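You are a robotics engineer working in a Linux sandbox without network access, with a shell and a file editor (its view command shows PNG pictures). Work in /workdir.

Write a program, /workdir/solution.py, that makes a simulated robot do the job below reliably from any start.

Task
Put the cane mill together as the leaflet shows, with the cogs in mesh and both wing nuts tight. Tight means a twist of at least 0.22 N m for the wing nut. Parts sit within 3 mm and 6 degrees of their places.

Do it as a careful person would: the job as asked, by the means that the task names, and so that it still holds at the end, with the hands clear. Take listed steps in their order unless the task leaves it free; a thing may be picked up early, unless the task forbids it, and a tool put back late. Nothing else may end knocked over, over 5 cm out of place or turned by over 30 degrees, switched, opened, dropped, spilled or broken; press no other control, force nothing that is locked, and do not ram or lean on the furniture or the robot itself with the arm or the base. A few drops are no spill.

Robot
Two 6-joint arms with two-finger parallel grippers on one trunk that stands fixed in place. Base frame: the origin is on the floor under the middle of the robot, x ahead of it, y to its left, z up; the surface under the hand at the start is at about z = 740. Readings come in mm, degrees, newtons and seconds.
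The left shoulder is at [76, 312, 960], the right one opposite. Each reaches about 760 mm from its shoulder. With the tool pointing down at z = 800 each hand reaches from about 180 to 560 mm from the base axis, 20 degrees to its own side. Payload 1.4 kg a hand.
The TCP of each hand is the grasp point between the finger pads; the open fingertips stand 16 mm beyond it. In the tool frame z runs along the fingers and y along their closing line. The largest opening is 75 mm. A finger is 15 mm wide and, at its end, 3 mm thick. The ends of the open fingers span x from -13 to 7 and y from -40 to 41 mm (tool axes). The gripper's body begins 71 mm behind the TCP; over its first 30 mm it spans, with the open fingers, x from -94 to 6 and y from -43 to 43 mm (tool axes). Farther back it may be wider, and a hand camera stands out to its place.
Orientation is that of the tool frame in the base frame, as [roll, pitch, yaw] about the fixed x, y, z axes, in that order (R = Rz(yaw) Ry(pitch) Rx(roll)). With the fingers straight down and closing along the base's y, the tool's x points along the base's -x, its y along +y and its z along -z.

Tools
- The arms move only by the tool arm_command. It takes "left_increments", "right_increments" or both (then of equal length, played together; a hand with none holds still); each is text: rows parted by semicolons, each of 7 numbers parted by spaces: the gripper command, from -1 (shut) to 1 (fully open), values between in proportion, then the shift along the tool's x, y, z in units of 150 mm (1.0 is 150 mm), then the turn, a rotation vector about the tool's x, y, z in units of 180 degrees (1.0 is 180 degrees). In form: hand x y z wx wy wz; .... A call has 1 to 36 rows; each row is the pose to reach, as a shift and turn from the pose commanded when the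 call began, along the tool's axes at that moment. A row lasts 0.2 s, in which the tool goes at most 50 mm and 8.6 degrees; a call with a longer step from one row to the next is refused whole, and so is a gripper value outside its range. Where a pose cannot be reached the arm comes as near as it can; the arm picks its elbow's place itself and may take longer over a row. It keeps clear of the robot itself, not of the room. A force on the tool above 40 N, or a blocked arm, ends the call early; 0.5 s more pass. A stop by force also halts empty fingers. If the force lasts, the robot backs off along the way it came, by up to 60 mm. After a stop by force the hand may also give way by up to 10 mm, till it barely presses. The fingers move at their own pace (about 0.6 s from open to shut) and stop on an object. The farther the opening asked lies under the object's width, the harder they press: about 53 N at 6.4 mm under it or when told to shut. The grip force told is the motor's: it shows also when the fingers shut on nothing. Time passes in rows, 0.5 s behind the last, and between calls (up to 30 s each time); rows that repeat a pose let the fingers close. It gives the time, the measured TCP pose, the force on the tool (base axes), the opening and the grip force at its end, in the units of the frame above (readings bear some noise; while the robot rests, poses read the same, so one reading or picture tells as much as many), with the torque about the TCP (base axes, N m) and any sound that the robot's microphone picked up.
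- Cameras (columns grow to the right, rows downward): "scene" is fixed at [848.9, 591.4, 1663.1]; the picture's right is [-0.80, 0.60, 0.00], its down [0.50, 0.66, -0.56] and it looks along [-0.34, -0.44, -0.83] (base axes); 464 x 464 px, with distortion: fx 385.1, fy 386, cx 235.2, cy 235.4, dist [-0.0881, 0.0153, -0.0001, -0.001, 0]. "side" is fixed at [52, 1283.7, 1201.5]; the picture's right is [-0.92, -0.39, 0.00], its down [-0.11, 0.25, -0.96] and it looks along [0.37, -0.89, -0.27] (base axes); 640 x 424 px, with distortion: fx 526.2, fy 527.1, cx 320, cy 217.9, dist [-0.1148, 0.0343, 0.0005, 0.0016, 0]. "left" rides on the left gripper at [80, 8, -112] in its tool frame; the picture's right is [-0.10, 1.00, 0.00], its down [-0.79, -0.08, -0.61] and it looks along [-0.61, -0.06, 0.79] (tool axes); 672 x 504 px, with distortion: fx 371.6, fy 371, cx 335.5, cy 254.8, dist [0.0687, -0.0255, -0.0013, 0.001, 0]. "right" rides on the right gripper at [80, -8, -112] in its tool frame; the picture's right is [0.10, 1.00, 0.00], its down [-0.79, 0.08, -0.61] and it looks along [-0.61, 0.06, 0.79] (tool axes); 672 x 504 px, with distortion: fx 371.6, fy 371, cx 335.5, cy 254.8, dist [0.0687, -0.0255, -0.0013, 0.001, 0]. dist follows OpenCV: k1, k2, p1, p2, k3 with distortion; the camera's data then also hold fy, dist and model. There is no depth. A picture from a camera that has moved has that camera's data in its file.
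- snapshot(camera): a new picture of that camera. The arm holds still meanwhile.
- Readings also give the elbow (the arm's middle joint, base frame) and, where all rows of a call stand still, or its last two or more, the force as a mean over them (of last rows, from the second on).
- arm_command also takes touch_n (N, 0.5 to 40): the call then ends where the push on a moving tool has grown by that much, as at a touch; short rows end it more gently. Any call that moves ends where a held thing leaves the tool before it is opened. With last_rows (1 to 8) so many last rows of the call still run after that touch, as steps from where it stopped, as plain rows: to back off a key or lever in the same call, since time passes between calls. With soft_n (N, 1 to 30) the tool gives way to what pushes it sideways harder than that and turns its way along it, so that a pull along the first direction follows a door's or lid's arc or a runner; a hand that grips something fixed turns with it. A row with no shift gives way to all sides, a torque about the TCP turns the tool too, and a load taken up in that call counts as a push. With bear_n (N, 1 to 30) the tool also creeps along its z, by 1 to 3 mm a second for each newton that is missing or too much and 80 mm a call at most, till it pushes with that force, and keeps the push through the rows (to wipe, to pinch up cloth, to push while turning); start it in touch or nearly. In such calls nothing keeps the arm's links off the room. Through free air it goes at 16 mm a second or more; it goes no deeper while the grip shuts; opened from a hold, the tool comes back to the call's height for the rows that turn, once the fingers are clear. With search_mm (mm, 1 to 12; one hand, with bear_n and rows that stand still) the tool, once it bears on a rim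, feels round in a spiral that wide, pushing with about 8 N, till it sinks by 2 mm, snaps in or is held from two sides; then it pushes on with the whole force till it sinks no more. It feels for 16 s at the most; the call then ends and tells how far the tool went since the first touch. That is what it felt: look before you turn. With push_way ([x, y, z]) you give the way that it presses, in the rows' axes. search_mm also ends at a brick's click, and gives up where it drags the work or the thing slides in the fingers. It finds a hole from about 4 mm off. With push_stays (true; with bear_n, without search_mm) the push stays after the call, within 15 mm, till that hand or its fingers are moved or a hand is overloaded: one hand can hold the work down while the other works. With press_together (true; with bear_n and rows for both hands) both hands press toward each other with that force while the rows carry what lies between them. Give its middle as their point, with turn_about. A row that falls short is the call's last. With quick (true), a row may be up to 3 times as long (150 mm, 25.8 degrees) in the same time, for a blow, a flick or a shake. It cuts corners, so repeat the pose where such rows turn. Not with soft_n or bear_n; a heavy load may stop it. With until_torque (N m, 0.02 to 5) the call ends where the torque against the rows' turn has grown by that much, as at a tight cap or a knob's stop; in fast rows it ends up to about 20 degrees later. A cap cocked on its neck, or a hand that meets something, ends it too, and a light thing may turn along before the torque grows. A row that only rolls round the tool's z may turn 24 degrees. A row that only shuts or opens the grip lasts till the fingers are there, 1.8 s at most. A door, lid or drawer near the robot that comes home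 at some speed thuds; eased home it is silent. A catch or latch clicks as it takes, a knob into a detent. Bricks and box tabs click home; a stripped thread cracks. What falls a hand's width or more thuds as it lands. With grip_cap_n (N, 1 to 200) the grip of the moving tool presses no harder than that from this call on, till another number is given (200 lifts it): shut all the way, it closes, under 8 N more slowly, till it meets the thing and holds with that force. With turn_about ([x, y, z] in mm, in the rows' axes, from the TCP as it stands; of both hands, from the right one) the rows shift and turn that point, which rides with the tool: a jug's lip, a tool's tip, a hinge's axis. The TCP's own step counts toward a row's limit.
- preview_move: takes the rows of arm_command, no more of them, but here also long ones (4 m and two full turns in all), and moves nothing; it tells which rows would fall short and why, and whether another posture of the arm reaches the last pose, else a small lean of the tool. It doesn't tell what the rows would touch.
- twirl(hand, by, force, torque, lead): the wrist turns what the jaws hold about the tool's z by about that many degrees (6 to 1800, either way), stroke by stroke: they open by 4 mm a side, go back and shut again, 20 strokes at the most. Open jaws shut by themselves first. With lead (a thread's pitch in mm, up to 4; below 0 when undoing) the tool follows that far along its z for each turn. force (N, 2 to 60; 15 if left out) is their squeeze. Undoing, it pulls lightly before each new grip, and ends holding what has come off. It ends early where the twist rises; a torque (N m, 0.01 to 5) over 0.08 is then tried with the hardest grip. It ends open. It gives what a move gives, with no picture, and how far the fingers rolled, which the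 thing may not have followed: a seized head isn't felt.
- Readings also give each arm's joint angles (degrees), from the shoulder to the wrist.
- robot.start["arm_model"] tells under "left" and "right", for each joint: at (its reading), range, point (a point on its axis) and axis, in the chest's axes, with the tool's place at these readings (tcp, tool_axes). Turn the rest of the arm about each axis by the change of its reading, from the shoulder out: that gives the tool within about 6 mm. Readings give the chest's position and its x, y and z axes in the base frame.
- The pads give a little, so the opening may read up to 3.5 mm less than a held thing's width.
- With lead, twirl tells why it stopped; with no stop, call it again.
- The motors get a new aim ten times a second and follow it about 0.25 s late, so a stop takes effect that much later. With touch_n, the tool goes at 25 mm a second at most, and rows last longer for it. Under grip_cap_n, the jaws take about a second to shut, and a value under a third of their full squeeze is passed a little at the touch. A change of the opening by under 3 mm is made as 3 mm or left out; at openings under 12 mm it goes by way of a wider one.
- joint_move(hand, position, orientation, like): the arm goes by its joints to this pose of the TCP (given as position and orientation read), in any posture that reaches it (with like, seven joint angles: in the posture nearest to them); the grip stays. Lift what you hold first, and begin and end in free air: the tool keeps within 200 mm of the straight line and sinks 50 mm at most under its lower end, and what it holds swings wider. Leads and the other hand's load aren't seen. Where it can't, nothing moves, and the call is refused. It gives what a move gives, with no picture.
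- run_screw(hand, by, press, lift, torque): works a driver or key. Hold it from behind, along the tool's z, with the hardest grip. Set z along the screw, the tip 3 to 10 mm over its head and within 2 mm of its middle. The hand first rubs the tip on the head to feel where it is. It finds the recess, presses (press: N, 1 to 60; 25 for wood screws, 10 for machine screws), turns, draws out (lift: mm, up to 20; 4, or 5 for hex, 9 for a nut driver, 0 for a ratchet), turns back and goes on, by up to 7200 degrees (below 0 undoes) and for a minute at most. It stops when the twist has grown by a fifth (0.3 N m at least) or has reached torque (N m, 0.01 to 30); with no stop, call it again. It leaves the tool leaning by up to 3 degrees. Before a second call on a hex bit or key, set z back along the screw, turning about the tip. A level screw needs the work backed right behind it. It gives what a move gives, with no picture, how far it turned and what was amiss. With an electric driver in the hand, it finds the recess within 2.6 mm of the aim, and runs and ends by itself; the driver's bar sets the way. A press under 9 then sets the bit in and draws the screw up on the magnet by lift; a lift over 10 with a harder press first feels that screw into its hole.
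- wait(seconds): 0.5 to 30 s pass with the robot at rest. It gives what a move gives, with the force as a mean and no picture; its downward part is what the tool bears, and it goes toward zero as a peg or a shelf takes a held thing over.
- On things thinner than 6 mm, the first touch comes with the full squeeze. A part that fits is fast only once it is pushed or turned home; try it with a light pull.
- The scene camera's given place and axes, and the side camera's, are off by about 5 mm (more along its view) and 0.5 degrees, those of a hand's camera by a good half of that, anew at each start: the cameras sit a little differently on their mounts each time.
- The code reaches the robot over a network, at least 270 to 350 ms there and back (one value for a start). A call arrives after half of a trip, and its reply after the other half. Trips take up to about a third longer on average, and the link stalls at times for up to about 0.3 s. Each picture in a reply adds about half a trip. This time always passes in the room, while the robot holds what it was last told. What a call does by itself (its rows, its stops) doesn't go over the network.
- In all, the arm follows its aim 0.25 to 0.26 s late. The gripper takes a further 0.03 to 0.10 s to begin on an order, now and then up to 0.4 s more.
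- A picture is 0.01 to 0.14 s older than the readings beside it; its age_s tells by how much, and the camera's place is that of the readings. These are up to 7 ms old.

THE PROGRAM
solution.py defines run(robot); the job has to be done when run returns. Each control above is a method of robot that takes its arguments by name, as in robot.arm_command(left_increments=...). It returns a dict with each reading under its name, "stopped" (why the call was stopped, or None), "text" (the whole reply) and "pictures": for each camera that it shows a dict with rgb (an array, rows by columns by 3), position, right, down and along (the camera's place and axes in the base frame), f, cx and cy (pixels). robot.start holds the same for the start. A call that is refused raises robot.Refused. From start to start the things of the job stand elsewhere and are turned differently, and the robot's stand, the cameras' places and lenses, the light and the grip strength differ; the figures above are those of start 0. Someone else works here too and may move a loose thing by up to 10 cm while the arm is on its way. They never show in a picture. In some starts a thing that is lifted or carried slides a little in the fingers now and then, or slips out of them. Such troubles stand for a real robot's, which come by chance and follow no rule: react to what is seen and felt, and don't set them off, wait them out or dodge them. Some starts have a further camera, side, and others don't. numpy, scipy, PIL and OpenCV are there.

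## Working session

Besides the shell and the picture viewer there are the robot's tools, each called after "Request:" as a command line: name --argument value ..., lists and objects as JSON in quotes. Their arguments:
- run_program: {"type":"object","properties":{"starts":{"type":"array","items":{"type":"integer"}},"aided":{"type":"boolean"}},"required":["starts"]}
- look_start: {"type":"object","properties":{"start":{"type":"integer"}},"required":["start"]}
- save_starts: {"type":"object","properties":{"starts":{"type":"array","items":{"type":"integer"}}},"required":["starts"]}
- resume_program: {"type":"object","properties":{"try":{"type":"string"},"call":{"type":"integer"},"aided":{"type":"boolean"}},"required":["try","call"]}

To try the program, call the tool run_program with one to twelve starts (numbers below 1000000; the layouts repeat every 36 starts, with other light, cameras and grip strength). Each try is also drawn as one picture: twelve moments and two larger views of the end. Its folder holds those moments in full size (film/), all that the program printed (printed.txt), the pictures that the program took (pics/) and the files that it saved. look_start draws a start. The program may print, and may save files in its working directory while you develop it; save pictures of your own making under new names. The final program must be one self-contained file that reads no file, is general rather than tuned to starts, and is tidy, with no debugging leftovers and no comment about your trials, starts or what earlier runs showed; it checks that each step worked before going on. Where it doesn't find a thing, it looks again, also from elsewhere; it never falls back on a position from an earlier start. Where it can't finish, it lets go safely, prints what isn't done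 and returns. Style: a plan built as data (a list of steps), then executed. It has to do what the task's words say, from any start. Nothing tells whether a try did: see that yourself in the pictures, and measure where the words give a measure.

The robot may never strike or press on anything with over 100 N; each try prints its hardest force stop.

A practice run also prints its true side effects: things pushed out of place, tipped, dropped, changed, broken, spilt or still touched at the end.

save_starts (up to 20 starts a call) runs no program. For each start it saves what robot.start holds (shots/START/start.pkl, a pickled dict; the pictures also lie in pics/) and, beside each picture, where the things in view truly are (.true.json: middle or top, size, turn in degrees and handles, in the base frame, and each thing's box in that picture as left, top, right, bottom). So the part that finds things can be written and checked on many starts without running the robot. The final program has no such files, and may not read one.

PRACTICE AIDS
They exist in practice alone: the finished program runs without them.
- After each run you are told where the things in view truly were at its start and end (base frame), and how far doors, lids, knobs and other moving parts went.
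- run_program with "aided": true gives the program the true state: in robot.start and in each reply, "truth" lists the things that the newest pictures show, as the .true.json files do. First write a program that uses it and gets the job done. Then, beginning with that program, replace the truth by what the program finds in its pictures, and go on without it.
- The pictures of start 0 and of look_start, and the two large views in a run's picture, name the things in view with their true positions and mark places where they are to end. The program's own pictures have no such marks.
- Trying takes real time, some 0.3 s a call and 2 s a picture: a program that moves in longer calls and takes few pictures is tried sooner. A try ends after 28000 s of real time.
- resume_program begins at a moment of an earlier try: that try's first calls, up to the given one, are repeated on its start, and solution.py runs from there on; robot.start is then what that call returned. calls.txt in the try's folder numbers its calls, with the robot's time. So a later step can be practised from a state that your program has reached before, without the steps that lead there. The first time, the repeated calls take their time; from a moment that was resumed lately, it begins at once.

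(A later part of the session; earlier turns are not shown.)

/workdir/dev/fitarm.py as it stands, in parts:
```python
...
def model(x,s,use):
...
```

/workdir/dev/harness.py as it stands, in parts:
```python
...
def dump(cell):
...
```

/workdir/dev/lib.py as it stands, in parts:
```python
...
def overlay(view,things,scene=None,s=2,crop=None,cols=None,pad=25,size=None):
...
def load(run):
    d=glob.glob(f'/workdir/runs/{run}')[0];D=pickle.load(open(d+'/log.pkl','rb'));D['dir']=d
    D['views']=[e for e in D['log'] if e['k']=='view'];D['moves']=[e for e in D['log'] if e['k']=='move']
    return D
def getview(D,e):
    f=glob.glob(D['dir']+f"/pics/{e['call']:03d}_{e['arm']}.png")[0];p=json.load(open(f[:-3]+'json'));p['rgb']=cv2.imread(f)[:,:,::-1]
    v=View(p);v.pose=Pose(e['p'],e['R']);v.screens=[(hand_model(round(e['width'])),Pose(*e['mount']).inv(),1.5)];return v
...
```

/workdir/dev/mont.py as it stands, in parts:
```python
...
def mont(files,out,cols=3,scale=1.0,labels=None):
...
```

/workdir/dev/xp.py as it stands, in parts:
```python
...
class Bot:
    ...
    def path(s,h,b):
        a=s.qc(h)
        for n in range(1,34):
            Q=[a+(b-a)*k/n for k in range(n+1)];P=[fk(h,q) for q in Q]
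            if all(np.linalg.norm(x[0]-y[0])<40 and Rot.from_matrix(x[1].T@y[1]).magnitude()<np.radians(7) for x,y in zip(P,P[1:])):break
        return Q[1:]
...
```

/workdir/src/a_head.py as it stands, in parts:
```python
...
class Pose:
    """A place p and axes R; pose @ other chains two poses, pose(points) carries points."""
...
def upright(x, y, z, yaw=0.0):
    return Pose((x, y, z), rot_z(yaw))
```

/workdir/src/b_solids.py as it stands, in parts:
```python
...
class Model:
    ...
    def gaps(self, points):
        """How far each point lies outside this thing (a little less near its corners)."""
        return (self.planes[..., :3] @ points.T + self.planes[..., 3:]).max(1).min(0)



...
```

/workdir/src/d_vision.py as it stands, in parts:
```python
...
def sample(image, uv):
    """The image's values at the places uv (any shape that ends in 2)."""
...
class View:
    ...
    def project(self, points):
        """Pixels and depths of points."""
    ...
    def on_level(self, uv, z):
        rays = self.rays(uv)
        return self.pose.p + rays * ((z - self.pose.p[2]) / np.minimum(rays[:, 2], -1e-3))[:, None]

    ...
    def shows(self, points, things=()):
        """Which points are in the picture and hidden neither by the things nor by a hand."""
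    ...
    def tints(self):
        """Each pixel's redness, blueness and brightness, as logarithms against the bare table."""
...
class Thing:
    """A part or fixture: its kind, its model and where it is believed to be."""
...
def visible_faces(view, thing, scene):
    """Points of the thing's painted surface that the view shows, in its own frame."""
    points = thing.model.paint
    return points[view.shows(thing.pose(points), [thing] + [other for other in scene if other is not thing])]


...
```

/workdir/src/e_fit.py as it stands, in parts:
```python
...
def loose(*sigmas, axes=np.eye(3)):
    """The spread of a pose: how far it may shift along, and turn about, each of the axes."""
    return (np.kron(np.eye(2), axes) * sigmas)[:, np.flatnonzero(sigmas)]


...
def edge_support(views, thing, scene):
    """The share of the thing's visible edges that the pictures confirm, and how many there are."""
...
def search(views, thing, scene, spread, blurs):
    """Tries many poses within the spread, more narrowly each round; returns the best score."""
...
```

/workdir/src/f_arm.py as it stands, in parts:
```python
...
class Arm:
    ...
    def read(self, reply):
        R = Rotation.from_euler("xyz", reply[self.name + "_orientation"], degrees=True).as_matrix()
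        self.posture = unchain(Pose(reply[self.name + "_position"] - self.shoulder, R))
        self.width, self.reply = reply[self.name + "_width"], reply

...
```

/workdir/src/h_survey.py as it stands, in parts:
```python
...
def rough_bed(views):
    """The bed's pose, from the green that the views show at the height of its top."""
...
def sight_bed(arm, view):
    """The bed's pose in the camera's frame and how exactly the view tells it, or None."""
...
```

```bash
cd /workdir; cat src/g_cell.py src/h_survey.py dev/lib.py dev/harness.py dev/fake.py dev/t2.py solution.py; ls runs/009_start4 runs/009_start4/pics; cat runs/009_start4/printed.txt
```

```text
# ------------------------------------------------------------------------------ the workplace

class Trouble(Exception):
    """Something did not go as planned."""


class Cell:
    """Both arms and all that stands on the table: safe ways to move, and looking at things."""

    def __init__(self, robot):
        self.robot, self.things, self.bed = robot, [], None
        self.arms = {name: Arm(robot, name) for name in ("left", "right")}
        self.dice = np.random.default_rng(0)

    def clearances(self, arm, postures, opening=None, load=None, ignore=()):
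        """For each posture, how near the arm and its load come to anything (40 mm at the most)."""
        balls = [arm.balls(posture, arm.width if opening is None else opening, load) for posture in postures]
        centres, radii = np.array([ball[0] for ball in balls]), balls[0][1]
        gaps = np.minimum(centres[..., 2] - radii - TABLE, 40)
        reach = (radii + 40)[:, None]
        low, high = centres - reach, centres + reach
        lowest, highest = low.min((0, 1)), high.max((0, 1))
        for thing in self.things:
            corners = thing.pose(thing.model.corners)
            least, most = corners.min(0), corners.max(0)
            if thing is not arm.held and thing not in ignore and (lowest < most).all() and (highest > least).all():
                near = (low < most).all(2) & (high > least).all(2)
                apart = thing.model.gaps(thing.pose.inv()(centres[near])) - np.broadcast_to(radii, near.shape)[near]
                gaps[near] = np.minimum(gaps[near], apart)
        return gaps.min(1)

    def route(self, arm, goal):
        """The corners of a short way to the goal posture that keeps well clear of everything."""
        load = arm.grasp(arm.held.model.skin(7)) if arm.held else None
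        ends = np.array([arm.posture, goal])
        end_places = np.array([arm.tool_at(end).p for end in ends])
        end_gaps = self.clearances(arm, ends, load=load)

        @functools.lru_cache(None)
        def clear(i, j):
            count = 3 + int(np.abs((corners[j] - corners[i]) * (9, 9, 7, 4, 3, 2)).sum() / 16)
            postures = np.linspace(corners[i], corners[j], count)
            for some in (postures[count // 2::count], postures[::3], postures[1::3], postures[2::3]):
                away = np.linalg.norm([arm.tool_at(posture).p - end_places for posture in some], axis=2)
                wanted = np.minimum((end_gaps - 3 + 0.12 * away).min(1), 22)
                if (self.clearances(arm, some, load=load) < wanted).any():
                    return False
            return True

        def effort(way):
            return sum(np.abs((corners[j] - corners[i]) * (1.4, 1.6, 1.2, 1, 1, 1)).max() + 6
                       for i, j in zip(way, way[1:]))

        raised = [[arm.posture_for(arm.tool_at(end).shifted(UP * rise)) for rise in (30, 70, 130)]
                  + [end + (0, -back, bend, back - bend, 0, 0) for back, bend in ((8, 0), (18, 4), (30, 16), (45, 25))]
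                  for end in ends]
        between = [(ends[0] + share * (goal - ends[0])) + (0, -back, bend, 0.6 * (back - bend), 0, 0)
                   for share in (0.3, 0.5, 0.7) for back, bend in ((8, 0), (18, 4), (30, 12), (45, 20))]
        corners = np.clip([*ends, *raised[0], *raised[1], *between], np.minimum(LOWEST, ends.min(0)),
                          np.maximum(HIGHEST, ends.max(0)))
        ways = [(0, *vias, 1) for count in range(3) for vias in itertools.permutations(range(2, len(corners)), count)]
        for way in sorted(ways, key=effort):
            if all(clear(*leg) for leg in sorted(zip(way, way[1:]))):
                return corners[list(way[1:])]
        raise Trouble(f"no clear way for the {arm.name} arm")

    def go(self, arm, pose, **options):
        arm.fix = Pose()
        stopped = arm.travel(self.route(arm, arm.posture_for(pose)), pace=0.8 if arm.held else 1.0, **options)
        if stopped:
            raise Trouble(f"the {arm.name} arm was stopped: {stopped}")

    def park(self, arm):
        """Takes the arm out of the other one's way."""
        if arm.side * arm.tool.p[1] < 330:
            self.go(arm, Pose((370, 400 * arm.side, TABLE + 230), aimed(0, 5)))

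    def face(self, arm, point, distance, pitch, swing=0.0):
        """Takes the camera to where it sees the point, as nearly from this side as is safe."""
        azimuth = np.degrees(np.arctan2(*(point - arm.shoulder)[1::-1]))
        sight = arm.mount((0, -0.36 * distance, distance))
        changes = itertools.product((0, 20, -20, 45, -45), (0, 10, -10, 20, 35), (0, 0.15, 0.3, 0.6, -0.2))
        for more_swing, more_pitch, farther in sorted(changes, key=lambda c: norm(np.multiply(c, (1, 1.5, 120)))):
            R = aimed(azimuth + swing + more_swing, pitch + more_pitch)
            pose = Pose(point - R @ (sight + farther * (sight - arm.mount.p)), R)
            if arm.room(pose) > 2 and self.clearances(arm, [arm.posture_for(pose)])[0] > 25:
                self.go(arm, pose, rest=2)
                return arm.snapshot()
        raise Trouble(f"the {arm.name} camera cannot get a view")


# ------------------------------------------------------------------------ finding the things

def rough_bed(views):
    """The bed's pose, from the green that the views show at the height of its top."""
    spacing = 3.0
    xs, ys = np.arange(200, 900, spacing), np.arange(-450, 450, spacing)
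    grid = np.stack([*np.meshgrid(xs, ys, indexing="ij"), np.full((len(xs), len(ys)), TABLE + BED_HEIGHT)], -1)
    votes = np.zeros(grid.shape[:2], np.float32)
    for view in views:
        seen = view.shows(grid.reshape(-1, 3)).reshape(votes.shape)
        votes += seen * (sample(view.likeness("bed"), view.project(grid)[0]) - 0.4)
    patch = np.stack(np.meshgrid(*[np.arange(-60, 61) * spacing] * 2, [-1.0], indexing="ij"), -1).reshape(-1, 3)
    found = []
    for yaw in np.arange(-140, -39, 2.0):
        gaps = MODELS["bed"].gaps(patch @ rot_z(yaw)).reshape(121, 121)
        stencil = (1.0 * (gaps < 0) - 0.5 * ((gaps > 6) & (gaps < 24))).astype(np.float32)
        match = cv2.filter2D(votes, -1, stencil / (gaps < 0).sum(), borderType=cv2.BORDER_CONSTANT)
        found.append((match.max(), *grid[np.unravel_index(match.argmax(), match.shape)], yaw))
    score, *place = max(found)
    return upright(*place), score


def sight_bed(arm, view):
    """The bed's pose in the camera's frame and how exactly the view tells it, or None."""
    bed = Thing("bed", rough_bed([view])[0])
    spread = np.c_[loose(14, 14, 0, 5, 5, 3), np.r_[0.06 * (bed.pose.p - view.pose.p), 0, 0, 0]]
    search([view], bed, [], spread, (10, 10, 6, 6, 4, 4))
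    fit([view], [bed], [], {bed: loose(6, 6, 6, 3, 3, 2)}, (5, 4, 4, 3, 3, 2))
    told = fit([view], [bed], [], {bed: loose(6, 6, 6, 3, 3, 2)}, (3, 2, 1.5, 1, 1, 1))[bed]
    support, count = edge_support([view], bed, [])
    return (view.pose.inv() @ bed.pose, told) if support > 0.6 and count > 100 else None


def calibrate(arms, sightings, bed):
    """Finds both arms' errors and the bed's pose from sightings (arm, posture, seen pose, told)."""
    size = len(USUAL_ERRORS)

    def unpack(amounts):
        errors = {arm: USUAL_ERRORS + ERROR_SIZES * amounts[k * size:][:size] for k, arm in enumerate(arms)}
        return errors, bed.nudged(loose(30, 30, 0, 0, 0, 5) @ amounts[-3:])

    weights = []
    for arm, posture, _, told in sightings:
        places, axes, _ = chain(posture)
        play = np.vstack([np.radians(lever_rates(places + arm.shoulder, axes, bed.p)), axes.T]) * PLAY
        doubt = 4 * np.linalg.inv(told + 1e-3 * np.eye(6)) + play @ play.T + np.diag([0.1] * 3 + [0.002] * 3)
        weights.append(np.linalg.inv(np.linalg.cholesky(doubt)))

    def misses(amounts):
        errors, pose = unpack(amounts)
        found = [weight @ (arm.tool_at(posture, errors[arm]) @ arm.mount @ seen).minus(pose)
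                 for (arm, posture, seen, _), weight in zip(sightings, weights)]
        return np.concatenate([miss / (1 + (miss / 3) ** 2) ** 0.25 for miss in found] + [amounts])

    best = least_squares(misses, np.zeros(len(arms) * size + 3), ftol=1e-4)
    errors, pose = unpack(best.x)
    for arm in arms:
        arm.errors = errors[arm]
    return pose, best.fun[:6 * len(sightings)].reshape(-1, 6)


def get_bearings(cell):
    """Finds the bed and, by looking at it from several sides, the errors of both arms."""
    unknown = Model(box((280, 900), (-650, 650), (0, 155)), box((670, 900), (-350, 350), (0, 215)))
    cell.things = [Thing("unknown", Pose((0, 0, TABLE)), unknown)]
    for arm in cell.arms.values():
        arm.find_mount(View(cell.robot.start["pictures"][arm.name]))
        if arm.tool.p[2] < TABLE + 200:
            arm.travel([arm.posture + (0, -12, 0, 12, 0, 0)])
        cell.park(arm)
    pose, score = rough_bed([View(picture) for picture in cell.robot.start["pictures"].values()])
    if score < 0.3:
        pose = upright(500, 0, TABLE + BED_HEIGHT, -90)
    sightings, views = [], []
    for arm in cell.arms.values():
        count = 0
        for distance, pitch, swing, aside in ((360, 5, 15, 0), (260, 25, -20, 0), (270, 12, 50, 0), (380, 10, 0, 90),
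                                              (380, 10, 0, -90), (300, 20, 20, 0), (300, 0, -10, 0)):
            view = cell.face(arm, pose((aside, -15, 0)), distance, pitch, swing * arm.side)
            sighting = sight_bed(arm, view)
            if sighting:
                sightings.append((arm, arm.posture, *sighting))
                pose, misses = calibrate(list(cell.arms.values()), sightings, pose)
                count += 1
            if count == 3:
                break
        else:
            raise Trouble("the bed is not to be seen")
        for ahead, pitch in ((690, 22), (550, 8), (400, -5)):
            views.append((arm, cell.face(arm, vec(ahead, 340 * arm.side, TABLE), 330, pitch), arm.posture))
        cell.park(arm)
    for arm, view, posture in views:
        view.pose = arm.tool_at(posture) @ arm.mount
    cell.bed = Thing("bed", pose)
    cell.things = [cell.bed]
    print(pose.p, pose.yaw, np.linalg.norm(misses, axis=1))
    return [view for _, view, _ in views]


"""loads the source pieces as one namespace"""
import glob,sys,os
os.environ.setdefault('OPENBLAS_NUM_THREADS','1')
for _f in sorted(glob.glob('/workdir/src/[a-y]_*.py')): exec(compile(open(_f).read(),_f,'exec'),globals())
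sys.path.insert(0,'/workdir/dev')
import pickle
from mont import mont
np.set_printoptions(suppress=True,linewidth=200,precision=2)
def overlay(view,things,scene=None,s=2,crop=None,cols=None,pad=25,size=None):
    allp=[]
    for t in things:
        p,tn,w=visible_edges(view,t,scene or things)
        allp.append(view.project(t.pose(p))[0])
    if crop=='auto':
        a=np.vstack(allp) if sum(map(len,allp)) else np.array([[300,200.]]);c=(a.min(0)+a.max(0))/2;r=(a.max(0)-a.min(0)).max()/2+pad;crop=(c[0]-r,c[1]-r,c[0]+r,c[1]+r)
    x0,y0,x1,y1=crop or (0,0,*view.size)
    if size: s=size/(x1-x0)
    M=np.array([[s,0,-x0*s],[0,s,-y0*s]],float)
    im=cv2.warpAffine(np.ascontiguousarray(view.rgb[:,:,::-1]),M,(int(round((x1-x0)*s)),int(round((y1-y0)*s))),flags=cv2.INTER_CUBIC)
    for k,uv in enumerate(allp):
        for u in uv: cv2.circle(im,tuple(int(v) for v in (u-[x0,y0])*s*16),16,(cols or [(255,0,255),(255,255,0),(0,255,255)])[k%len(cols or 'abc')],-1,cv2.LINE_AA,4)
    return im
def dimfit(views,build,D,free,cams=None,reaches=(4,3,2,1.5,1,1,.8,.8),prior=3.0,camsig=(1,.2),verbose=True,poses=None):
    """build(D)->list of things (or build(D,i) per view); fits D[free] and camera poses"""
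    P0=[v.pose for v in views];D0=dict(D);n=len(free);nc=len(views) if cams else 0
    for reach in reaches:
        T=build(D);Td=[build({**D,k:D[k]+1e-3}) for k in free]
        H=np.zeros((n+6*nc,)*2);g=np.zeros(n+6*nc);res=[]
        for i,v in enumerate(views):
            Ti=T[i] if isinstance(T[0],list) else T;Tdi=[x[i] if isinstance(T[0],list) else x for x in Td]
            for j,t in enumerate(Ti):
                if getattr(t,'passive',False):continue
                p,tn,w=t.model.edges(t.pose.inv()(v.pose.p));k=w>0;P=t.pose(p);k[k]=v.shows(P[k],Ti)
                if k.sum()<3:continue
                uv,nn,off,conf=match_edges(v,P[k],tn[k]@t.pose.R.T,reach);sl=edge_slopes(v,P[k],nn)
                J=np.zeros((k.sum(),n+6*nc))
                for a,x in enumerate(Tdi):
                    p2=x[j].pose(x[j].model.edges(x[j].pose.inv()(v.pose.p))[0])
                    if len(p2)==len(P):
                        d=(p2[k]-P[k])/1e-3
                        if len(d) and abs(d).max()<20:J[:,a]=(d*sl).sum(1)
                if cams:J[:,n+6*i:n+6*i+6]=-step_slopes(sl,P[k],v.pose.p)
                W=w[k]*conf/(1+(off/(0.5*reach))**2)**2/0.5**2
                H+=J.T@(J*W[:,None]);g+=J.T@(W*off);res.append(off[conf>.5])
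        pw=np.r_[np.full(n,prior**-2.),np.tile([camsig[0]**-2.]*3+[camsig[1]**-2.]*3,nc)]
        e=np.r_[[D[k]-D0[k] for k in free],np.ravel([v.pose.minus(p) for v,p in zip(views,P0)][:nc])]
        H+=np.diag(pw);d=np.linalg.solve(H,g-pw*e)
        for a,k in enumerate(free):D[k]+=d[a]
        for i in range(nc):views[i].pose=views[i].pose.nudged(d[n+6*i:n+6*i+6])
    sd=np.sqrt(np.diag(np.linalg.inv(H)))
    if verbose:print('med|res|',np.median(abs(np.concatenate(res))).round(3),' '.join(f'{k}={D[k]:.2f}({s:.2f})' for k,s in zip(free,sd)))
    return D
import json
def load(run):
    d=glob.glob(f'/workdir/runs/{run}')[0];D=pickle.load(open(d+'/log.pkl','rb'));D['dir']=d
    D['views']=[e for e in D['log'] if e['k']=='view'];D['moves']=[e for e in D['log'] if e['k']=='move']
    return D
def getview(D,e):
    f=glob.glob(D['dir']+f"/pics/{e['call']:03d}_{e['arm']}.png")[0];p=json.load(open(f[:-3]+'json'));p['rgb']=cv2.imread(f)[:,:,::-1]
    v=View(p);v.pose=Pose(e['p'],e['R']);v.screens=[(hand_model(round(e['width'])),Pose(*e['mount']).inv(),1.5)];return v
def things_of(L): return [Thing(k,Pose(p,R)) for k,p,R in L if k in MODELS]
"""logging around the source pieces; exec'd into the solution namespace"""
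import time,pickle,traceback,sys
LOG=[];T0=time.time()
_send,_snap=Arm.send,Arm.snapshot
def send(self,commands,opening=None,**o):
    q0=self.posture;r=_send(self,commands,opening,**o)
    p=self.reply;n=self.name
    LOG.append(dict(k='move',arm=n,t=p['t'],rows=len(commands),q0=q0,q=self.posture,sent=self.sent,ways=self.ways.copy(),bias=self.bias.copy(),band=self.band.copy(),width=self.width,held=self.held and self.held.kind,tool=self.tool.p,toolR=self.tool.R,
      force=p.get(n+'_mean force',p[n+'_wrist_force']),moment=p[n+'_moment'],text=p['text'].split('chest axes')[-1].partition('\n')[2],caller=[f.name for f in traceback.extract_stack(limit=5)[:-1]],call=self.robot.n))
    for k in p:
        if 'reach' in k or 'sound' in k or 'heard' in k: print('!!',k,p[k])
    if r:print('stopped',r)
    return r
def snapshot(self):
    v=_snap(self);LOG.append(dict(k='view',arm=self.name,view=v,q=self.posture,width=self.width,call=self.robot.n,t=self.reply['t']));return v
Arm.send,Arm.snapshot=send,snapshot
class Counted:
    def __init__(s,r):s.r=r;s.n=0;s.start=r.start;s.Refused=r.Refused
    def __getattr__(s,k):
        f=getattr(s.r,k)
        def g(**a):
            s.n+=1;return f(**a)
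        return g
def dump(cell):
    out=[]
    for e in LOG:
        e=dict(e)
        if e['k']=='view':
            v=e.pop('view');e.update(p=v.pose.p,R=v.pose.R,mount=(cell.arms[e['arm']].mount.p,cell.arms[e['arm']].mount.R),things=getattr(v,'things',None))
        out.append(e)
    pickle.dump(dict(log=out,arms={n:dict(errors=a.errors) for n,a in cell.arms.items()},things=[(t.kind,t.pose.p,t.pose.R) for t in cell.things],bed=cell.bed and (cell.bed.pose.p,cell.bed.pose.R)),open('log.pkl','wb'))
    print('real',round(time.time()-T0),'cpu',round(time.process_time()),'calls',cell.robot.n)
"""a kinematic stand-in for the robot, for dry runs"""
from lib import *
class Fake:
    class Refused(Exception):pass
    def __init__(s,n):
        s.start=pickle.load(open(f'/workdir/shots/{n}/start.pkl','rb'));s.r=dict(s.start);s.rows=0;s.calls=0
        s.cmd={h:Pose(s.r[h+'_position'],Rotation.from_euler('xyz',s.r[h+'_orientation'],degrees=True).as_matrix()) for h in('left','right')}
    def arm_command(s,**a):
        for h in s.cmd:
            if h+'_increments' in a:
                rows=np.array([r.split() for r in a[h+'_increments'].split(';')],float);s.rows+=len(rows);s.calls+=1
                P=[Pose(r[1:4]*150,turn(r[4:]*180)) for r in rows]
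                for x,y in zip([Pose()]+P,P):
                    d=y.minus(x);assert norm(d[:3])<50 and norm(d[3:])<8.6
                s.cmd[h]=s.cmd[h]@P[-1];s.r[h+'_position']=list(s.cmd[h].p);s.r[h+'_orientation']=Rotation.from_matrix(s.cmd[h].R).as_euler('xyz',degrees=True);s.r[h+'_width']=(rows[-1,0]+1)*37.5
        s.r.update(stopped=None,text='');return dict(s.r)
    def snapshot(s,camera): return s.start
from lib import *
ims=[]
for s in (4,7,35):
    D=load(f'009_start{s}')
    for e in D['views'][:3]:
        v=getview(D,e);p,sc=rough_bed([v]);b=Thing('bed',p)
        r=sight_bed(None,v);print(s,p.p,p.yaw,sc,r is not None)
        im=overlay(v,[b],s=.8);im[...,2]=np.maximum(im[...,2],cv2.resize(v.likeness('bed')*200,im.shape[1::-1]).astype(np.uint8));ims.append(im)
mont(ims,'m1.png',3)
exec(open('/workdir/dev/lib.py').read());exec(open('/workdir/dev/harness.py').read())
def run(robot):
    cell=Cell(Counted(robot))
    try: get_bearings(cell)
    finally: dump(cell)
runs/009_start4:
calls.txt
film
film.png
log.pkl
pics
printed.txt
solution.py

runs/009_start4/pics:
000_left.json
000_left.png
000_right.json
000_right.png
000_scene.json
000_scene.png
000_side.json
000_side.png
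005_left.json
005_left.png
007_left.json
007_left.png
010_left.json
010_left.png
013_left.json
013_left.png
015_left.json
015_left.png
018_left.json
018_left.png
020_left.json
020_left.png
real 55 cpu 6 calls 16
Traceback (most recent call last):
  File "solution.py", line 4, in run
    try: get_bearings(cell)
         ~~~~~~~~~~~~^^^^^^
  File "/workdir/src/h_survey.py", line 88, in get_bearings
    raise Trouble("the bed is not to be seen")
<run_path>.Trouble: the bed is not to be seen
```

```bash
cd /workdir; python - <<'E'
import re
s=open('dev/lib.py').read()
s=s.replace("""    D['views']=[e for e in D['log'] if e['k']=='view'];D['moves']=[e for e in D['log'] if e['k']=='move']
""","""    D['views']=[e for e in D['log'] if e['k']=='view'];D['moves']=[e for e in D['log'] if e['k']=='move']
    fs=sorted((f for f in glob.glob(d+'/pics/*.png') if not os.path.basename(f).startswith('000') and ('left' in f or 'right' in f)),key=lambda f:int(os.path.basename(f).split('_')[0]))
    for e,f in zip(D['views'],fs):e['file']=f
""").replace("""f=glob.glob(D['dir']+f"/pics/{e['call']:03d}_{e['arm']}.png")[0];""","f=e['file'];")
open('dev/lib.py','w').write(s)
E
cat dev/mont.py; cat runs/009_start4/calls.txt | cut -c1-150 | head; cd dev; python t2.py; ls *.png ../*.png 2>/dev/null
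```

```text
import cv2,numpy as np,sys
def mont(files,out,cols=3,scale=1.0,labels=None):
    ims=[cv2.imread(f) if isinstance(f,str) else f for f in files]
    ims=[cv2.resize(i,None,fx=scale,fy=scale,interpolation=cv2.INTER_AREA if scale<1 else cv2.INTER_CUBIC) for i in ims]
    h=max(i.shape[0] for i in ims);w=max(i.shape[1] for i in ims)
    rows=(len(ims)+cols-1)//cols
    M=np.zeros((rows*h,cols*w,3),np.uint8)
    for k,i in enumerate(ims):
        i=i.copy()
        if labels: cv2.putText(i,str(labels[k]),(4,16),0,0.55,(0,255,255),2)
        M[k//cols*h:k//cols*h+i.shape[0],k%cols*w:k%cols*w+i.shape[1]]=i
    cv2.imwrite(out,M)
1 1.8 s arm_command
2 4.0 s arm_command
3 10.3 s arm_command
4 10.7 s snapshot
5 14.7 s arm_command
6 15.1 s snapshot
7 20.4 s arm_command
8 20.8 s snapshot
9 25.7 s arm_command
10 26.0 s snapshot
4 [521.  -9. 774.] -84.0 0.60439205 False
4 [521.   3. 774.] -82.0 0.553628 False
4 [512.  33. 774.] -84.0 0.6050425 True
7 [497.   0. 774.] -88.0 0.59344655 False
7 [503.   9. 774.] -88.0 0.50161386 False
7 [494.  45. 774.] -86.0 0.5724641 True
35 [494.   6. 774.] -90.0 0.5481867 False
35 [497.  15. 774.] -92.0 0.47266132 False
35 [494.  54. 774.] -92.0 0.57390344 True
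m0.png
m1.png
m2.png
```

View /workdir/dev/m1.png

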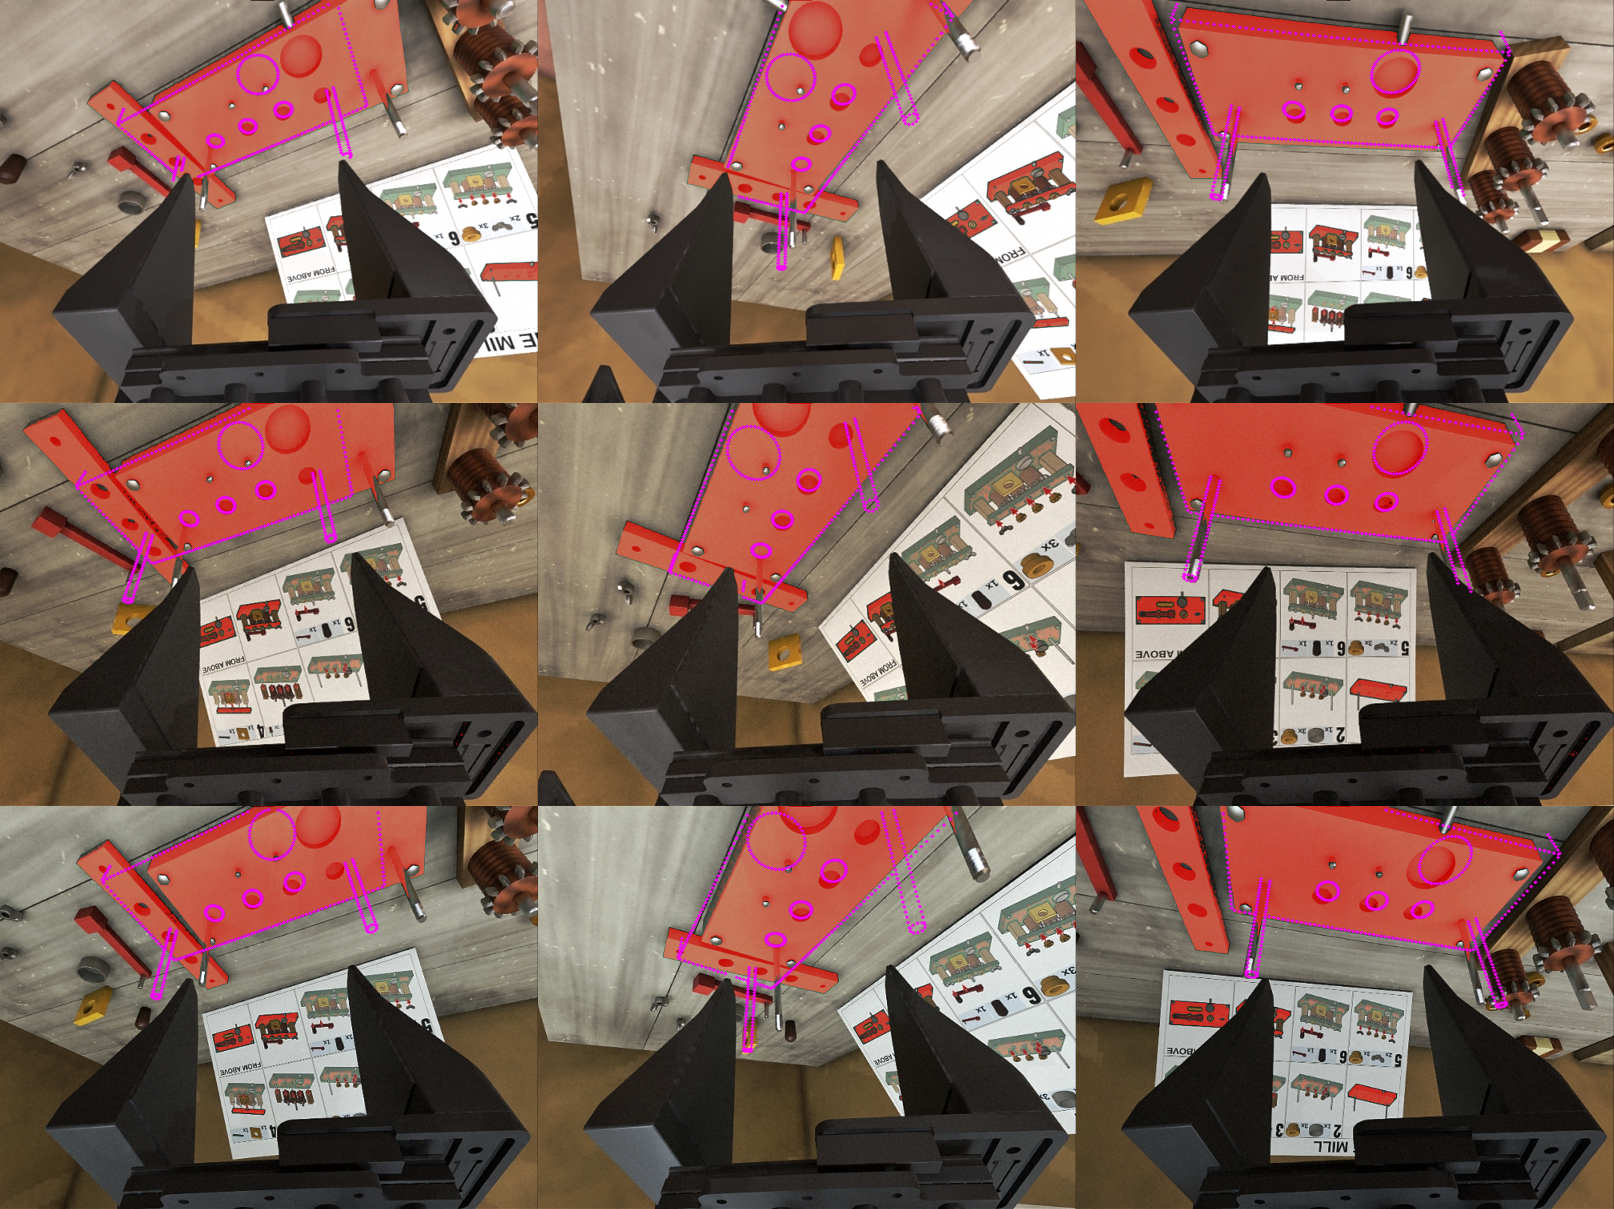

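```bash
cd /workdir; python - <<'E'
s=open('src/h_survey.py').read()
s=s.replace('''def sight_bed(arm, view):
    """The bed's pose in the camera's frame and how exactly the view tells it, or None."""
    bed = Thing("bed", rough_bed([view])[0])
    spread = np.c_[loose(14, 14, 0, 5, 5, 3), np.r_[0.06 * (bed.pose.p - view.pose.p), 0, 0, 0]]
    search([view], bed, [], spread, (10, 10, 6, 6, 4, 4))
    fit([view], [bed], [], {bed: loose(6, 6, 6, 3, 3, 2)}, (5, 4, 4, 3, 3, 2))
    told = fit([view], [bed], [], {bed: loose(6, 6, 6, 3, 3, 2)}, (3, 2, 1.5, 1, 1, 1))[bed]
    support, count = edge_support([view], bed, [])
    return (view.pose.inv() @ bed.pose, told) if support > 0.6 and count > 100 else None
''','''def sight_bed(view):
    """The bed's pose in the camera's frame and how exactly the view tells it, or None."""
    rough = rough_bed([view])[0]
    for along in (0, -25, -50, -75, 25, 50):
        bed = Thing("bed", rough @ upright(along, 0, 0))
        spread = np.c_[loose(14, 14, 0, 5, 5, 4), np.r_[0.06 * (bed.pose.p - view.pose.p), 0, 0, 0]]
        search([view], bed, [], spread, (10, 10, 6, 6, 4, 4))
        fit([view], [bed], [], {bed: loose(6, 6, 6, 3, 3, 2)}, (5, 4, 4, 3, 3, 2))
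        told = fit([view], [bed], [], {bed: loose(6, 6, 6, 3, 3, 2)}, (3, 2, 1.5, 1, 1, 1))[bed]
        support, count = edge_support([view], bed, [])
        if support > 0.7 and count > 100:
            return view.pose.inv() @ bed.pose, told
    return None
''').replace('sight_bed(arm, view)','sight_bed(view)')
open('src/h_survey.py','w').write(s)
E
cat > dev/t2.py <<'E'
from lib import *
import time
_es=edge_support
import lib
def es(*a):
    r=_es(*a);L.append('%.2f/%d'%r);return r
lib.edge_support=es
for s in (1,2,3,4,7,10,11,12,14,22,25,35):
    D=load(f'009_start{s}');out=[]
    for e in D['views']:
        v=getview(D,e)
        c=v.on_level([[336,120]],774)[0]
        if abs(c[1])>220: continue
        L=[];r=sight_bed(v);out.append(e['arm'][0]+str(len(L))+':'+(L[-1] if r else 'X'+max(L)))
    print(s,*out)
E
cd dev; time python t2.py
```

```text
1 l1:0.82/328 l3:0.82/325 l1:0.85/339 l3:0.81/260 l1:0.80/361 r1:0.82/343 r1:0.80/316 r1:0.82/341
2 l1:0.78/320 l2:0.78/322 l1:0.82/334 l3:0.78/262 l1:0.79/358 r1:0.86/311 r1:0.85/321 r1:0.86/342
3 l1:0.80/315 l1:0.80/329 l1:0.85/339 r1:0.78/330 r1:0.75/327 r1:0.79/342
4 l2:0.83/347 l2:0.79/305 l1:0.85/359 l2:0.82/220 l1:0.83/333 l2:0.85/328 l3:0.78/306
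7 l2:0.83/321 l2:0.73/272 l1:0.84/327 l3:0.81/231 l2:0.83/335 l2:0.85/319 l3:0.78/293
10 l1:0.81/332 l2:0.76/323 l1:0.82/338 l3:0.80/251 l1:0.80/348 r1:0.88/333 r6:X0.63/317 r1:0.86/343
11 l3:0.74/294 l2:0.72/250 l1:0.79/353 l3:0.75/274 l1:0.75/365 l1:0.79/328 r1:0.82/332 r1:0.76/318 r1:0.81/341
12 l1:0.88/338 l3:0.87/302 l1:0.88/328 l3:0.86/266 l1:0.86/363 r1:0.85/318 r1:0.83/325 r1:0.86/341
14 l3:0.81/255 l2:0.77/185 l1:0.81/370 l3:0.79/259 l1:0.78/362 l1:0.83/334 r1:0.85/332 r1:0.81/315 r1:0.84/344
22 l1:0.82/322 l3:0.77/308 l1:0.86/335 l3:0.80/247 l1:0.81/366 r1:0.83/334 r1:0.80/317 r1:0.84/341
25 l1:0.81/342 l3:0.77/329 l1:0.82/338 l3:0.81/267 l1:0.79/358 r1:0.88/329 r1:0.83/315 r1:0.87/343
35 l2:0.83/319 l3:0.75/275 l1:0.85/348 l2:0.84/241 l1:0.87/350 l2:0.86/335 l2:0.85/332
real	1m5.707s
user	1m3.318s
sys	0m1.634s
```

```bash
cd /workdir; python -c "
import json;T=json.load(open('shots/1/pics/000_scene.true.json'));print(type(T), T if isinstance(T,dict) and 0 else '');
L=T if isinstance(T,list) else T.get('things',T)
for t in (L if isinstance(L,list) else L.items()): print(t)
" | cut -c1-260 | head -24; cat runs/009_start{1,2,3,10,11,12,14,22,25}/printed.txt | grep '\[' | cut -c1-60
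```

```text
<class 'dict'> 
{'name': 'brass bush', 'centre': [491.0, 365.0, 749.0], 'size': [28.0, 28.0, 19.0], 'yaw': -111.0, 'tilt': 0, 'foot_top_z': [740.0, 759.0], 'box': [306, 177, 316, 187]}
{'name': 'brass bush', 'centre': [613.0, 303.0, 749.0], 'size': [28.0, 28.0, 19.0], 'yaw': -84.0, 'tilt': 0, 'foot_top_z': [740.0, 759.0], 'box': [333, 211, 344, 222]}
{'name': 'brass bush', 'centre': [674.0, 329.0, 749.0], 'size': [28.0, 28.0, 19.0], 'yaw': -125.0, 'tilt': 0, 'foot_top_z': [740.0, 759.0], 'box': [358, 215, 369, 226]}
{'name': 'brass bush', 'centre': [420.0, 456.0, 749.0], 'size': [28.0, 28.0, 19.0], 'yaw': -86.0, 'tilt': 0, 'foot_top_z': [740.0, 759.0], 'box': [302, 149, 311, 159]}
{'name': 'brass bush', 'centre': [531.0, 435.0, 749.0], 'size': [28.0, 28.0, 19.0], 'yaw': -62.0, 'tilt': 0, 'foot_top_z': [740.0, 759.0], 'box': [330, 170, 341, 180]}
{'name': 'brass bush', 'centre': [603.0, 420.0, 749.0], 'size': [28.0, 28.0, 19.0], 'yaw': -120.0, 'tilt': 0, 'foot_top_z': [740.0, 759.0], 'box': [350, 183, 361, 194]}
{'name': 'long drive roller', 'centre': [450.0, 252.0, 819.0], 'size': [58.0, 58.0, 147.0], 'yaw': -85.0, 'tilt': 0, 'foot_top_z': [746.0, 893.0], 'box': [268, 163, 292, 205]}
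{'name': 'side roller', 'centre': [362.0, 244.0, 803.0], 'size': [58.0, 58.0, 114.0], 'yaw': -85.0, 'tilt': 0, 'foot_top_z': [746.0, 860.0], 'box': [240, 159, 262, 192]}
{'name': 'side roller', 'centre': [538.0, 260.0, 803.0], 'size': [58.0, 58.0, 114.0], 'yaw': -85.0, 'tilt': 0, 'foot_top_z': [746.0, 860.0], 'box': [299, 185, 322, 217]}
{'name': 'mill post', 'centre': [369.0, 379.0, 781.0], 'size': [30.0, 30.0, 82.0], 'yaw': -62.0, 'tilt': 0, 'foot_top_z': [740.0, 822.0], 'box': [273, 141, 286, 169]}
{'name': 'mill post', 'centre': [680.0, 464.0, 781.0], 'size': [30.0, 30.0, 82.0], 'yaw': -106.0, 'tilt': 0, 'foot_top_z': [740.0, 822.0], 'box': [378, 169, 401, 200]}
{'name': 'green top beam', 'centre': [506.0, -166.0, 749.0], 'size': [260.0, 44.0, 18.0], 'yaw': 1.0, 'tilt': 0, 'foot_top_z': [740.0, 758.0], 'box': [147, 288, 251, 367]}
{'name': 'cane guide', 'centre': [691.0, -234.0, 771.0], 'size': [66.0, 14.0, 62.0], 'yaw': -89.0, 'tilt': 0, 'foot_top_z': [740.0, 802.0], 'box': [235, 376, 260, 415]}
{'name': 'juice strainer', 'centre': [502.0, -361.0, 752.0], 'size': [44.0, 44.0, 24.0], 'yaw': -90.0, 'tilt': 0, 'foot_top_z': [740.0, 764.0], 'box': [125, 381, 149, 406]}
{'name': 'red crank', 'centre': [447.0, -221.0, 761.0], 'size': [141.0, 26.0, 43.0], 'yaw': 0.0, 'tilt': 0, 'foot_top_z': [740.0, 783.0], 'box': [135, 306, 188, 350]}
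{'name': 'crank grip', 'centre': [480.0, -273.0, 763.0], 'size': [26.0, 26.0, 46.0], 'yaw': -81.0, 'tilt': 0, 'foot_top_z': [740.0, 786.0], 'box': [150, 344, 164, 361]}
[513.32  53.5  774.  ] -88.52976670181836 [1.64 1.12 2.7  0.
[523.11  54.37 774.  ] -88.39498207124531 [0.96 1.41 1.57 1.
[522.07  46.06 774.  ] -89.32584291006452 [0.75 1.69 0.91 1.
[514.66  50.74 774.  ] -88.81798081166713 [0.97 1.18 1.97 0.
[512.95  40.4  774.  ] -90.01440008722305 [1.19 1.76 0.62 0.
[509.44  42.78 774.  ] -89.78477681334367 [1.15 1.71 2.28 1.
[519.72  44.92 774.  ] -89.18449333521552 [1.25 2.05 0.97 0.
[529.81  48.97 774.  ] -88.8299990951256 [0.77 1.51 1.89 0.9
[519.03  34.05 774.  ] -90.82007015003487 [0.5  1.32 1.74 0.
```

```bash
cd /workdir; cat >> dev/lib.py <<'E'
NAMES={'brass bush':'bush','long drive roller':'drive roller','side roller':'side roller','mill post':'post','green top beam':'beam','cane guide':'guide','juice strainer':'strainer','red crank':'crank','crank grip':'grip'}
def truth(s,bed=None):
    T=json.load(open(f'/workdir/shots/{s%36}/pics/000_scene.true.json'));T=T.get('things',T);out=[]
    W=(bed@upright(520,40,774,-90).inv()) if bed else Pose()
    for t in T:
        k=NAMES[t['name']];p=upright(*t['centre'][:2],t['foot_top_z'][0],t['yaw'])
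        if k=='crank':p=p@upright(-57.5,0,0)
        out.append(Thing(k,W@p))
    R=[t for t in out if t.kind=='drive roller']
    if R: out.append(Thing('rack',R[0].pose@upright(0,0,-6,90)))
    return out
def survey_views(D):
    V=[]
    for e in D['views']:
        v=getview(D,e)
        if abs(v.on_level([[336,120]],774)[0][1])>220:V.append(v)
    return V
E
cat > dev/t2.py <<'E'
from lib import *
s=int(sys.argv[1]);D=load(f'009_start{s}');bed=Thing('bed',Pose(*D['bed']));T=truth(s,bed.pose)+[bed]
mont([overlay(v,T,s=.95,cols=[(255,0,255)]) for v in survey_views(D)],'m1.png',3)
E
cd dev; python t2.py 14
```

```text
(no output)
```

View /workdir/dev/m1.png

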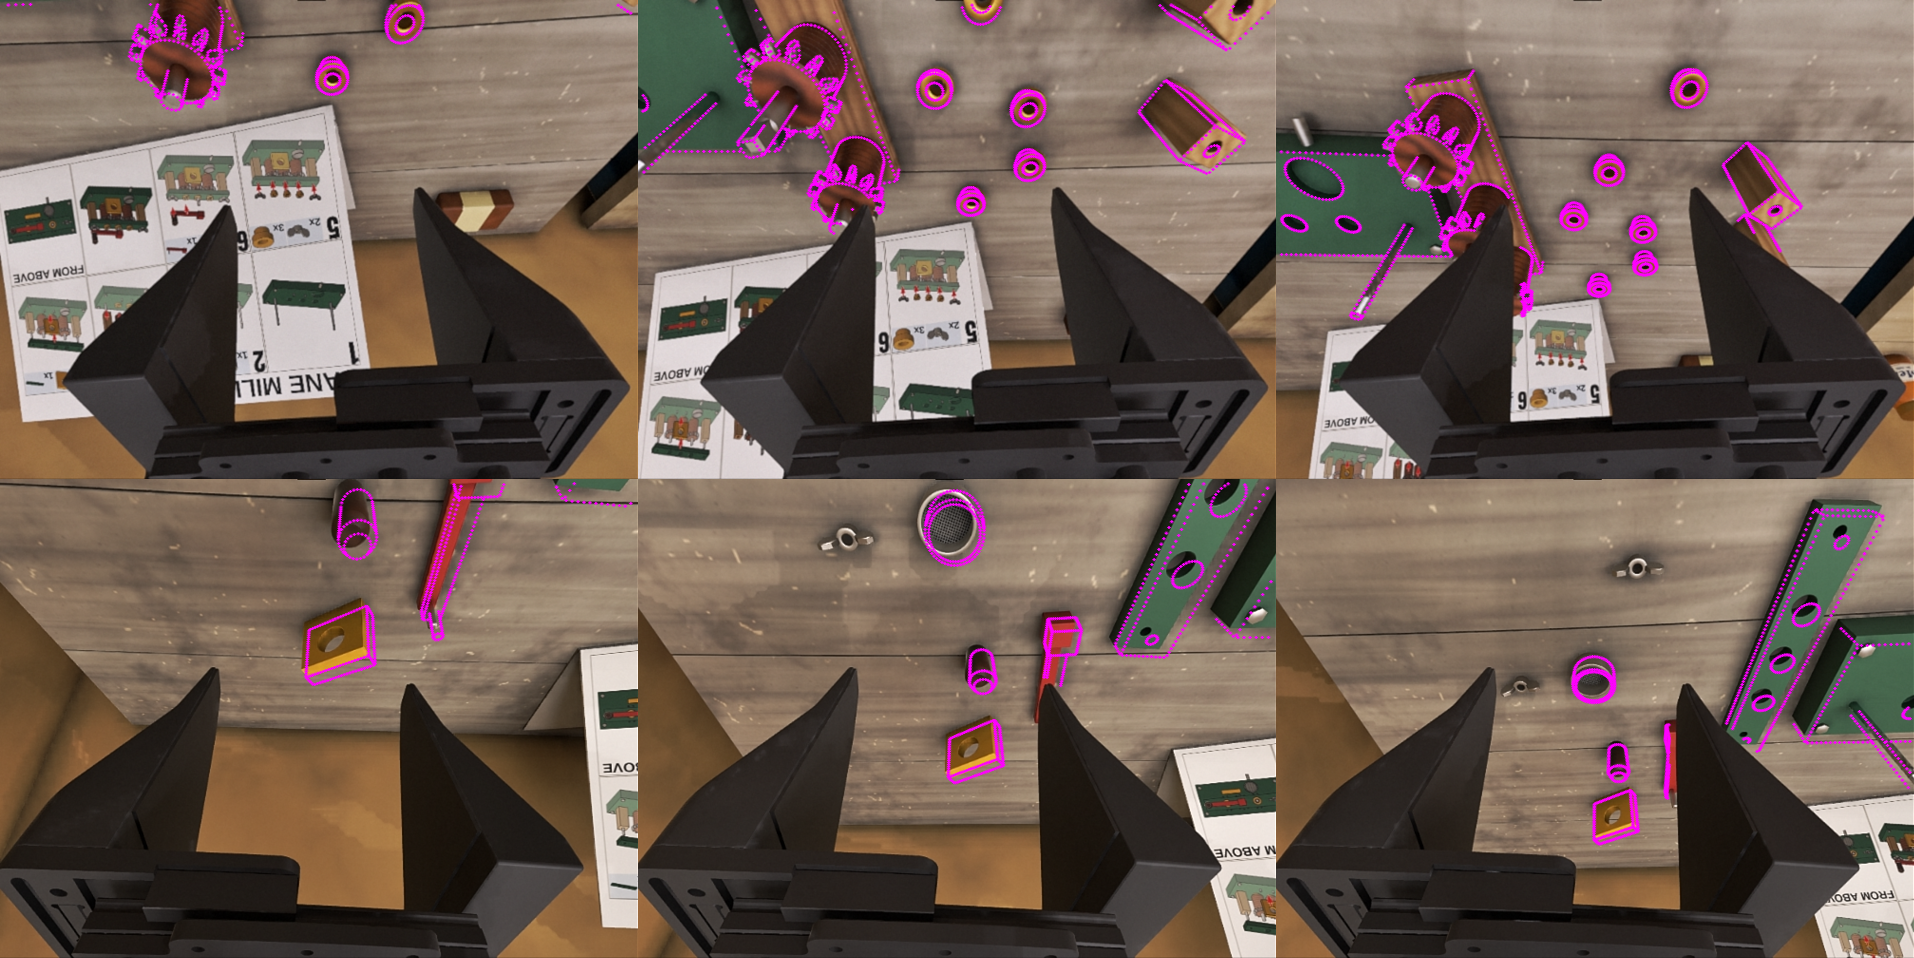

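```bash
cd /workdir; cat > dev/t2.py <<'E'
from lib import *
C={};OUT={}
for s in (1,2,3,10,11,12,14,22,25):
    D=load(f'009_start{s}');bed=Thing('bed',Pose(*D['bed']));T=truth(s,bed.pose)+[bed];o=[];OUT[s]=[]
    for v in survey_views(D):
        p0=v.pose
        fit([v],T,T,{v:loose(4,4,4,1,1,1)},(10,8,6,5,4,3,2,1.5,1,1))
        c=v.on_level([[336,120]],750)[0];d=(p0@v.pose.inv())(c)-c
        o.append('%5.1f %5.1f %4.1f|'%tuple(d));OUT[s].append((v.pose.p,v.pose.R))
        for t in T:
            f=visible_faces(v,t,T)
            if len(f)>10:C.setdefault(t.kind,[]).append(sample(v.tints(),v.project(t.pose(f))[0]))
        g=np.array(list(itertools.product(range(300,800,9),range(-500,500,9),[740.])));g=g[v.shows(g,T)]
        g=g[np.min([t.model.gaps(t.pose.inv()(g)) for t in T],0)>10]
        C.setdefault('table',[]).append(sample(v.tints(),v.project(g)[0]))
    print(s,*o)
pickle.dump((C,OUT),open('col.pkl','wb'))
for k,L in C.items():
    a=np.vstack(L);print('%-13s'%k,len(L),*[np.percentile(a[:,i],[10,25,50,75,90]) for i in range(3)])
E
cd dev; time python t2.py
```

```text
1  -1.6   4.9 -2.6|  -0.0   3.3 -0.1|  -2.6   4.2 -0.2|  -0.8  -0.7 -3.1|  -0.3  -2.0 -2.5|   1.1  -1.8 -1.9|
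2  -1.3   4.2 -2.3|  -2.6   2.1 -3.6|  -3.4   2.8 -0.8|  -2.2  -6.6 -3.1|  -6.4  -6.6  4.0|  -1.4  -5.3  0.1|
3   2.4  -0.4 -3.1|   2.2   1.8 -1.3|   2.2   1.6 -0.4|   1.0  -3.0 -5.7|   0.4  -4.5 -3.0|   0.8  -4.4 -1.1|
10  -1.5   4.4 -4.2|  -2.0   2.7 -1.6|  -4.2   2.8  1.2|   2.1   0.3 -2.8|  -0.1  -1.1  0.4|   0.4  -0.5  1.2|
11  -2.1   2.8 -1.8|  -1.6   2.8 -1.2|  -2.1   0.1 -0.2|   2.2   0.4 -1.4|   2.8  -1.0 -2.7|   2.5  -1.0 -1.6|
12  -2.2   4.4 -3.5|  -2.1   3.2  0.3|  -3.9   1.7 -0.0|  -0.5  -3.2 -2.2|  -1.0  -4.4  1.3|  -0.9  -2.6  1.2|
14  -1.7   0.9 -3.6|  -2.0   1.6 -2.1|  -0.9  -0.3 -0.4|  -4.0  -5.4  5.9|  -8.4  -3.9  2.8|  -5.9  -2.5 -1.5|
22  -2.0   5.5 -5.4|  -2.8   3.1 -2.4|  -1.7   3.2 -0.6|  -0.1  -2.9 -2.3|  -3.0  -3.6 -0.9|  -2.8  -0.1  0.1|
25  -1.8   4.3 -2.9|  -1.1   2.4 -0.8|  -1.2   2.4 -0.6|  -0.4  -4.7 -2.0|  -3.3  -4.3  3.0|  -0.5  -5.0  0.4|
bush          75 [0.04 0.07 0.16 0.24 0.27] [-0.69 -0.55 -0.28 -0.09 -0.04] [-1.07 -0.94 -0.82 -0.71 -0.63]
post          38 [0.04 0.1  0.19 0.25 0.28] [-0.35 -0.32 -0.27 -0.12 -0.03] [-0.98 -0.73 -0.42 -0.04  0.14]
table         54 [-0.08 -0.02 -0.    0.02  0.03] [-0.03 -0.01 -0.    0.02  0.09] [-0.24 -0.11  0.    0.13  0.33]
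rack          17 [0.07 0.12 0.2  0.24 0.26] [-0.28 -0.24 -0.17 -0.08 -0.03] [-0.98 -0.81 -0.6  -0.42 -0.27]
bed           18 [-0.5  -0.43 -0.17 -0.08 -0.05] [-0.16 -0.14 -0.06  0.01  0.04] [-1.16 -0.92 -0.6  -0.33 -0.16]
beam          26 [-0.56 -0.51 -0.38 -0.1  -0.06] [-0.16 -0.13 -0.08 -0.    0.03] [-1.   -0.56 -0.16 -0.04  0.09]
guide         27 [0.05 0.11 0.22 0.29 0.32] [-1.14 -1.08 -0.97 -0.36 -0.1 ] [-0.71 -0.49 -0.25  0.03  0.29]
strainer      19 [-0.05 -0.03 -0.01  0.01  0.02] [-0.06 -0.03  0.01  0.03  0.05] [-0.89 -0.72 -0.57 -0.38 -0.21]
grip          22 [-0.01  0.03  0.1   0.23  0.31] [-0.17 -0.12 -0.06  0.    0.04] [-1.82 -1.55 -1.06 -0.68 -0.43]
crank         14 [0.02 0.15 0.6  0.89 0.97] [-0.08 -0.04  0.    0.04  0.06] [-1.45 -1.23 -0.81 -0.43 -0.1 ]
real	0m15.739s
user	0m15.471s
sys	0m0.148s
```

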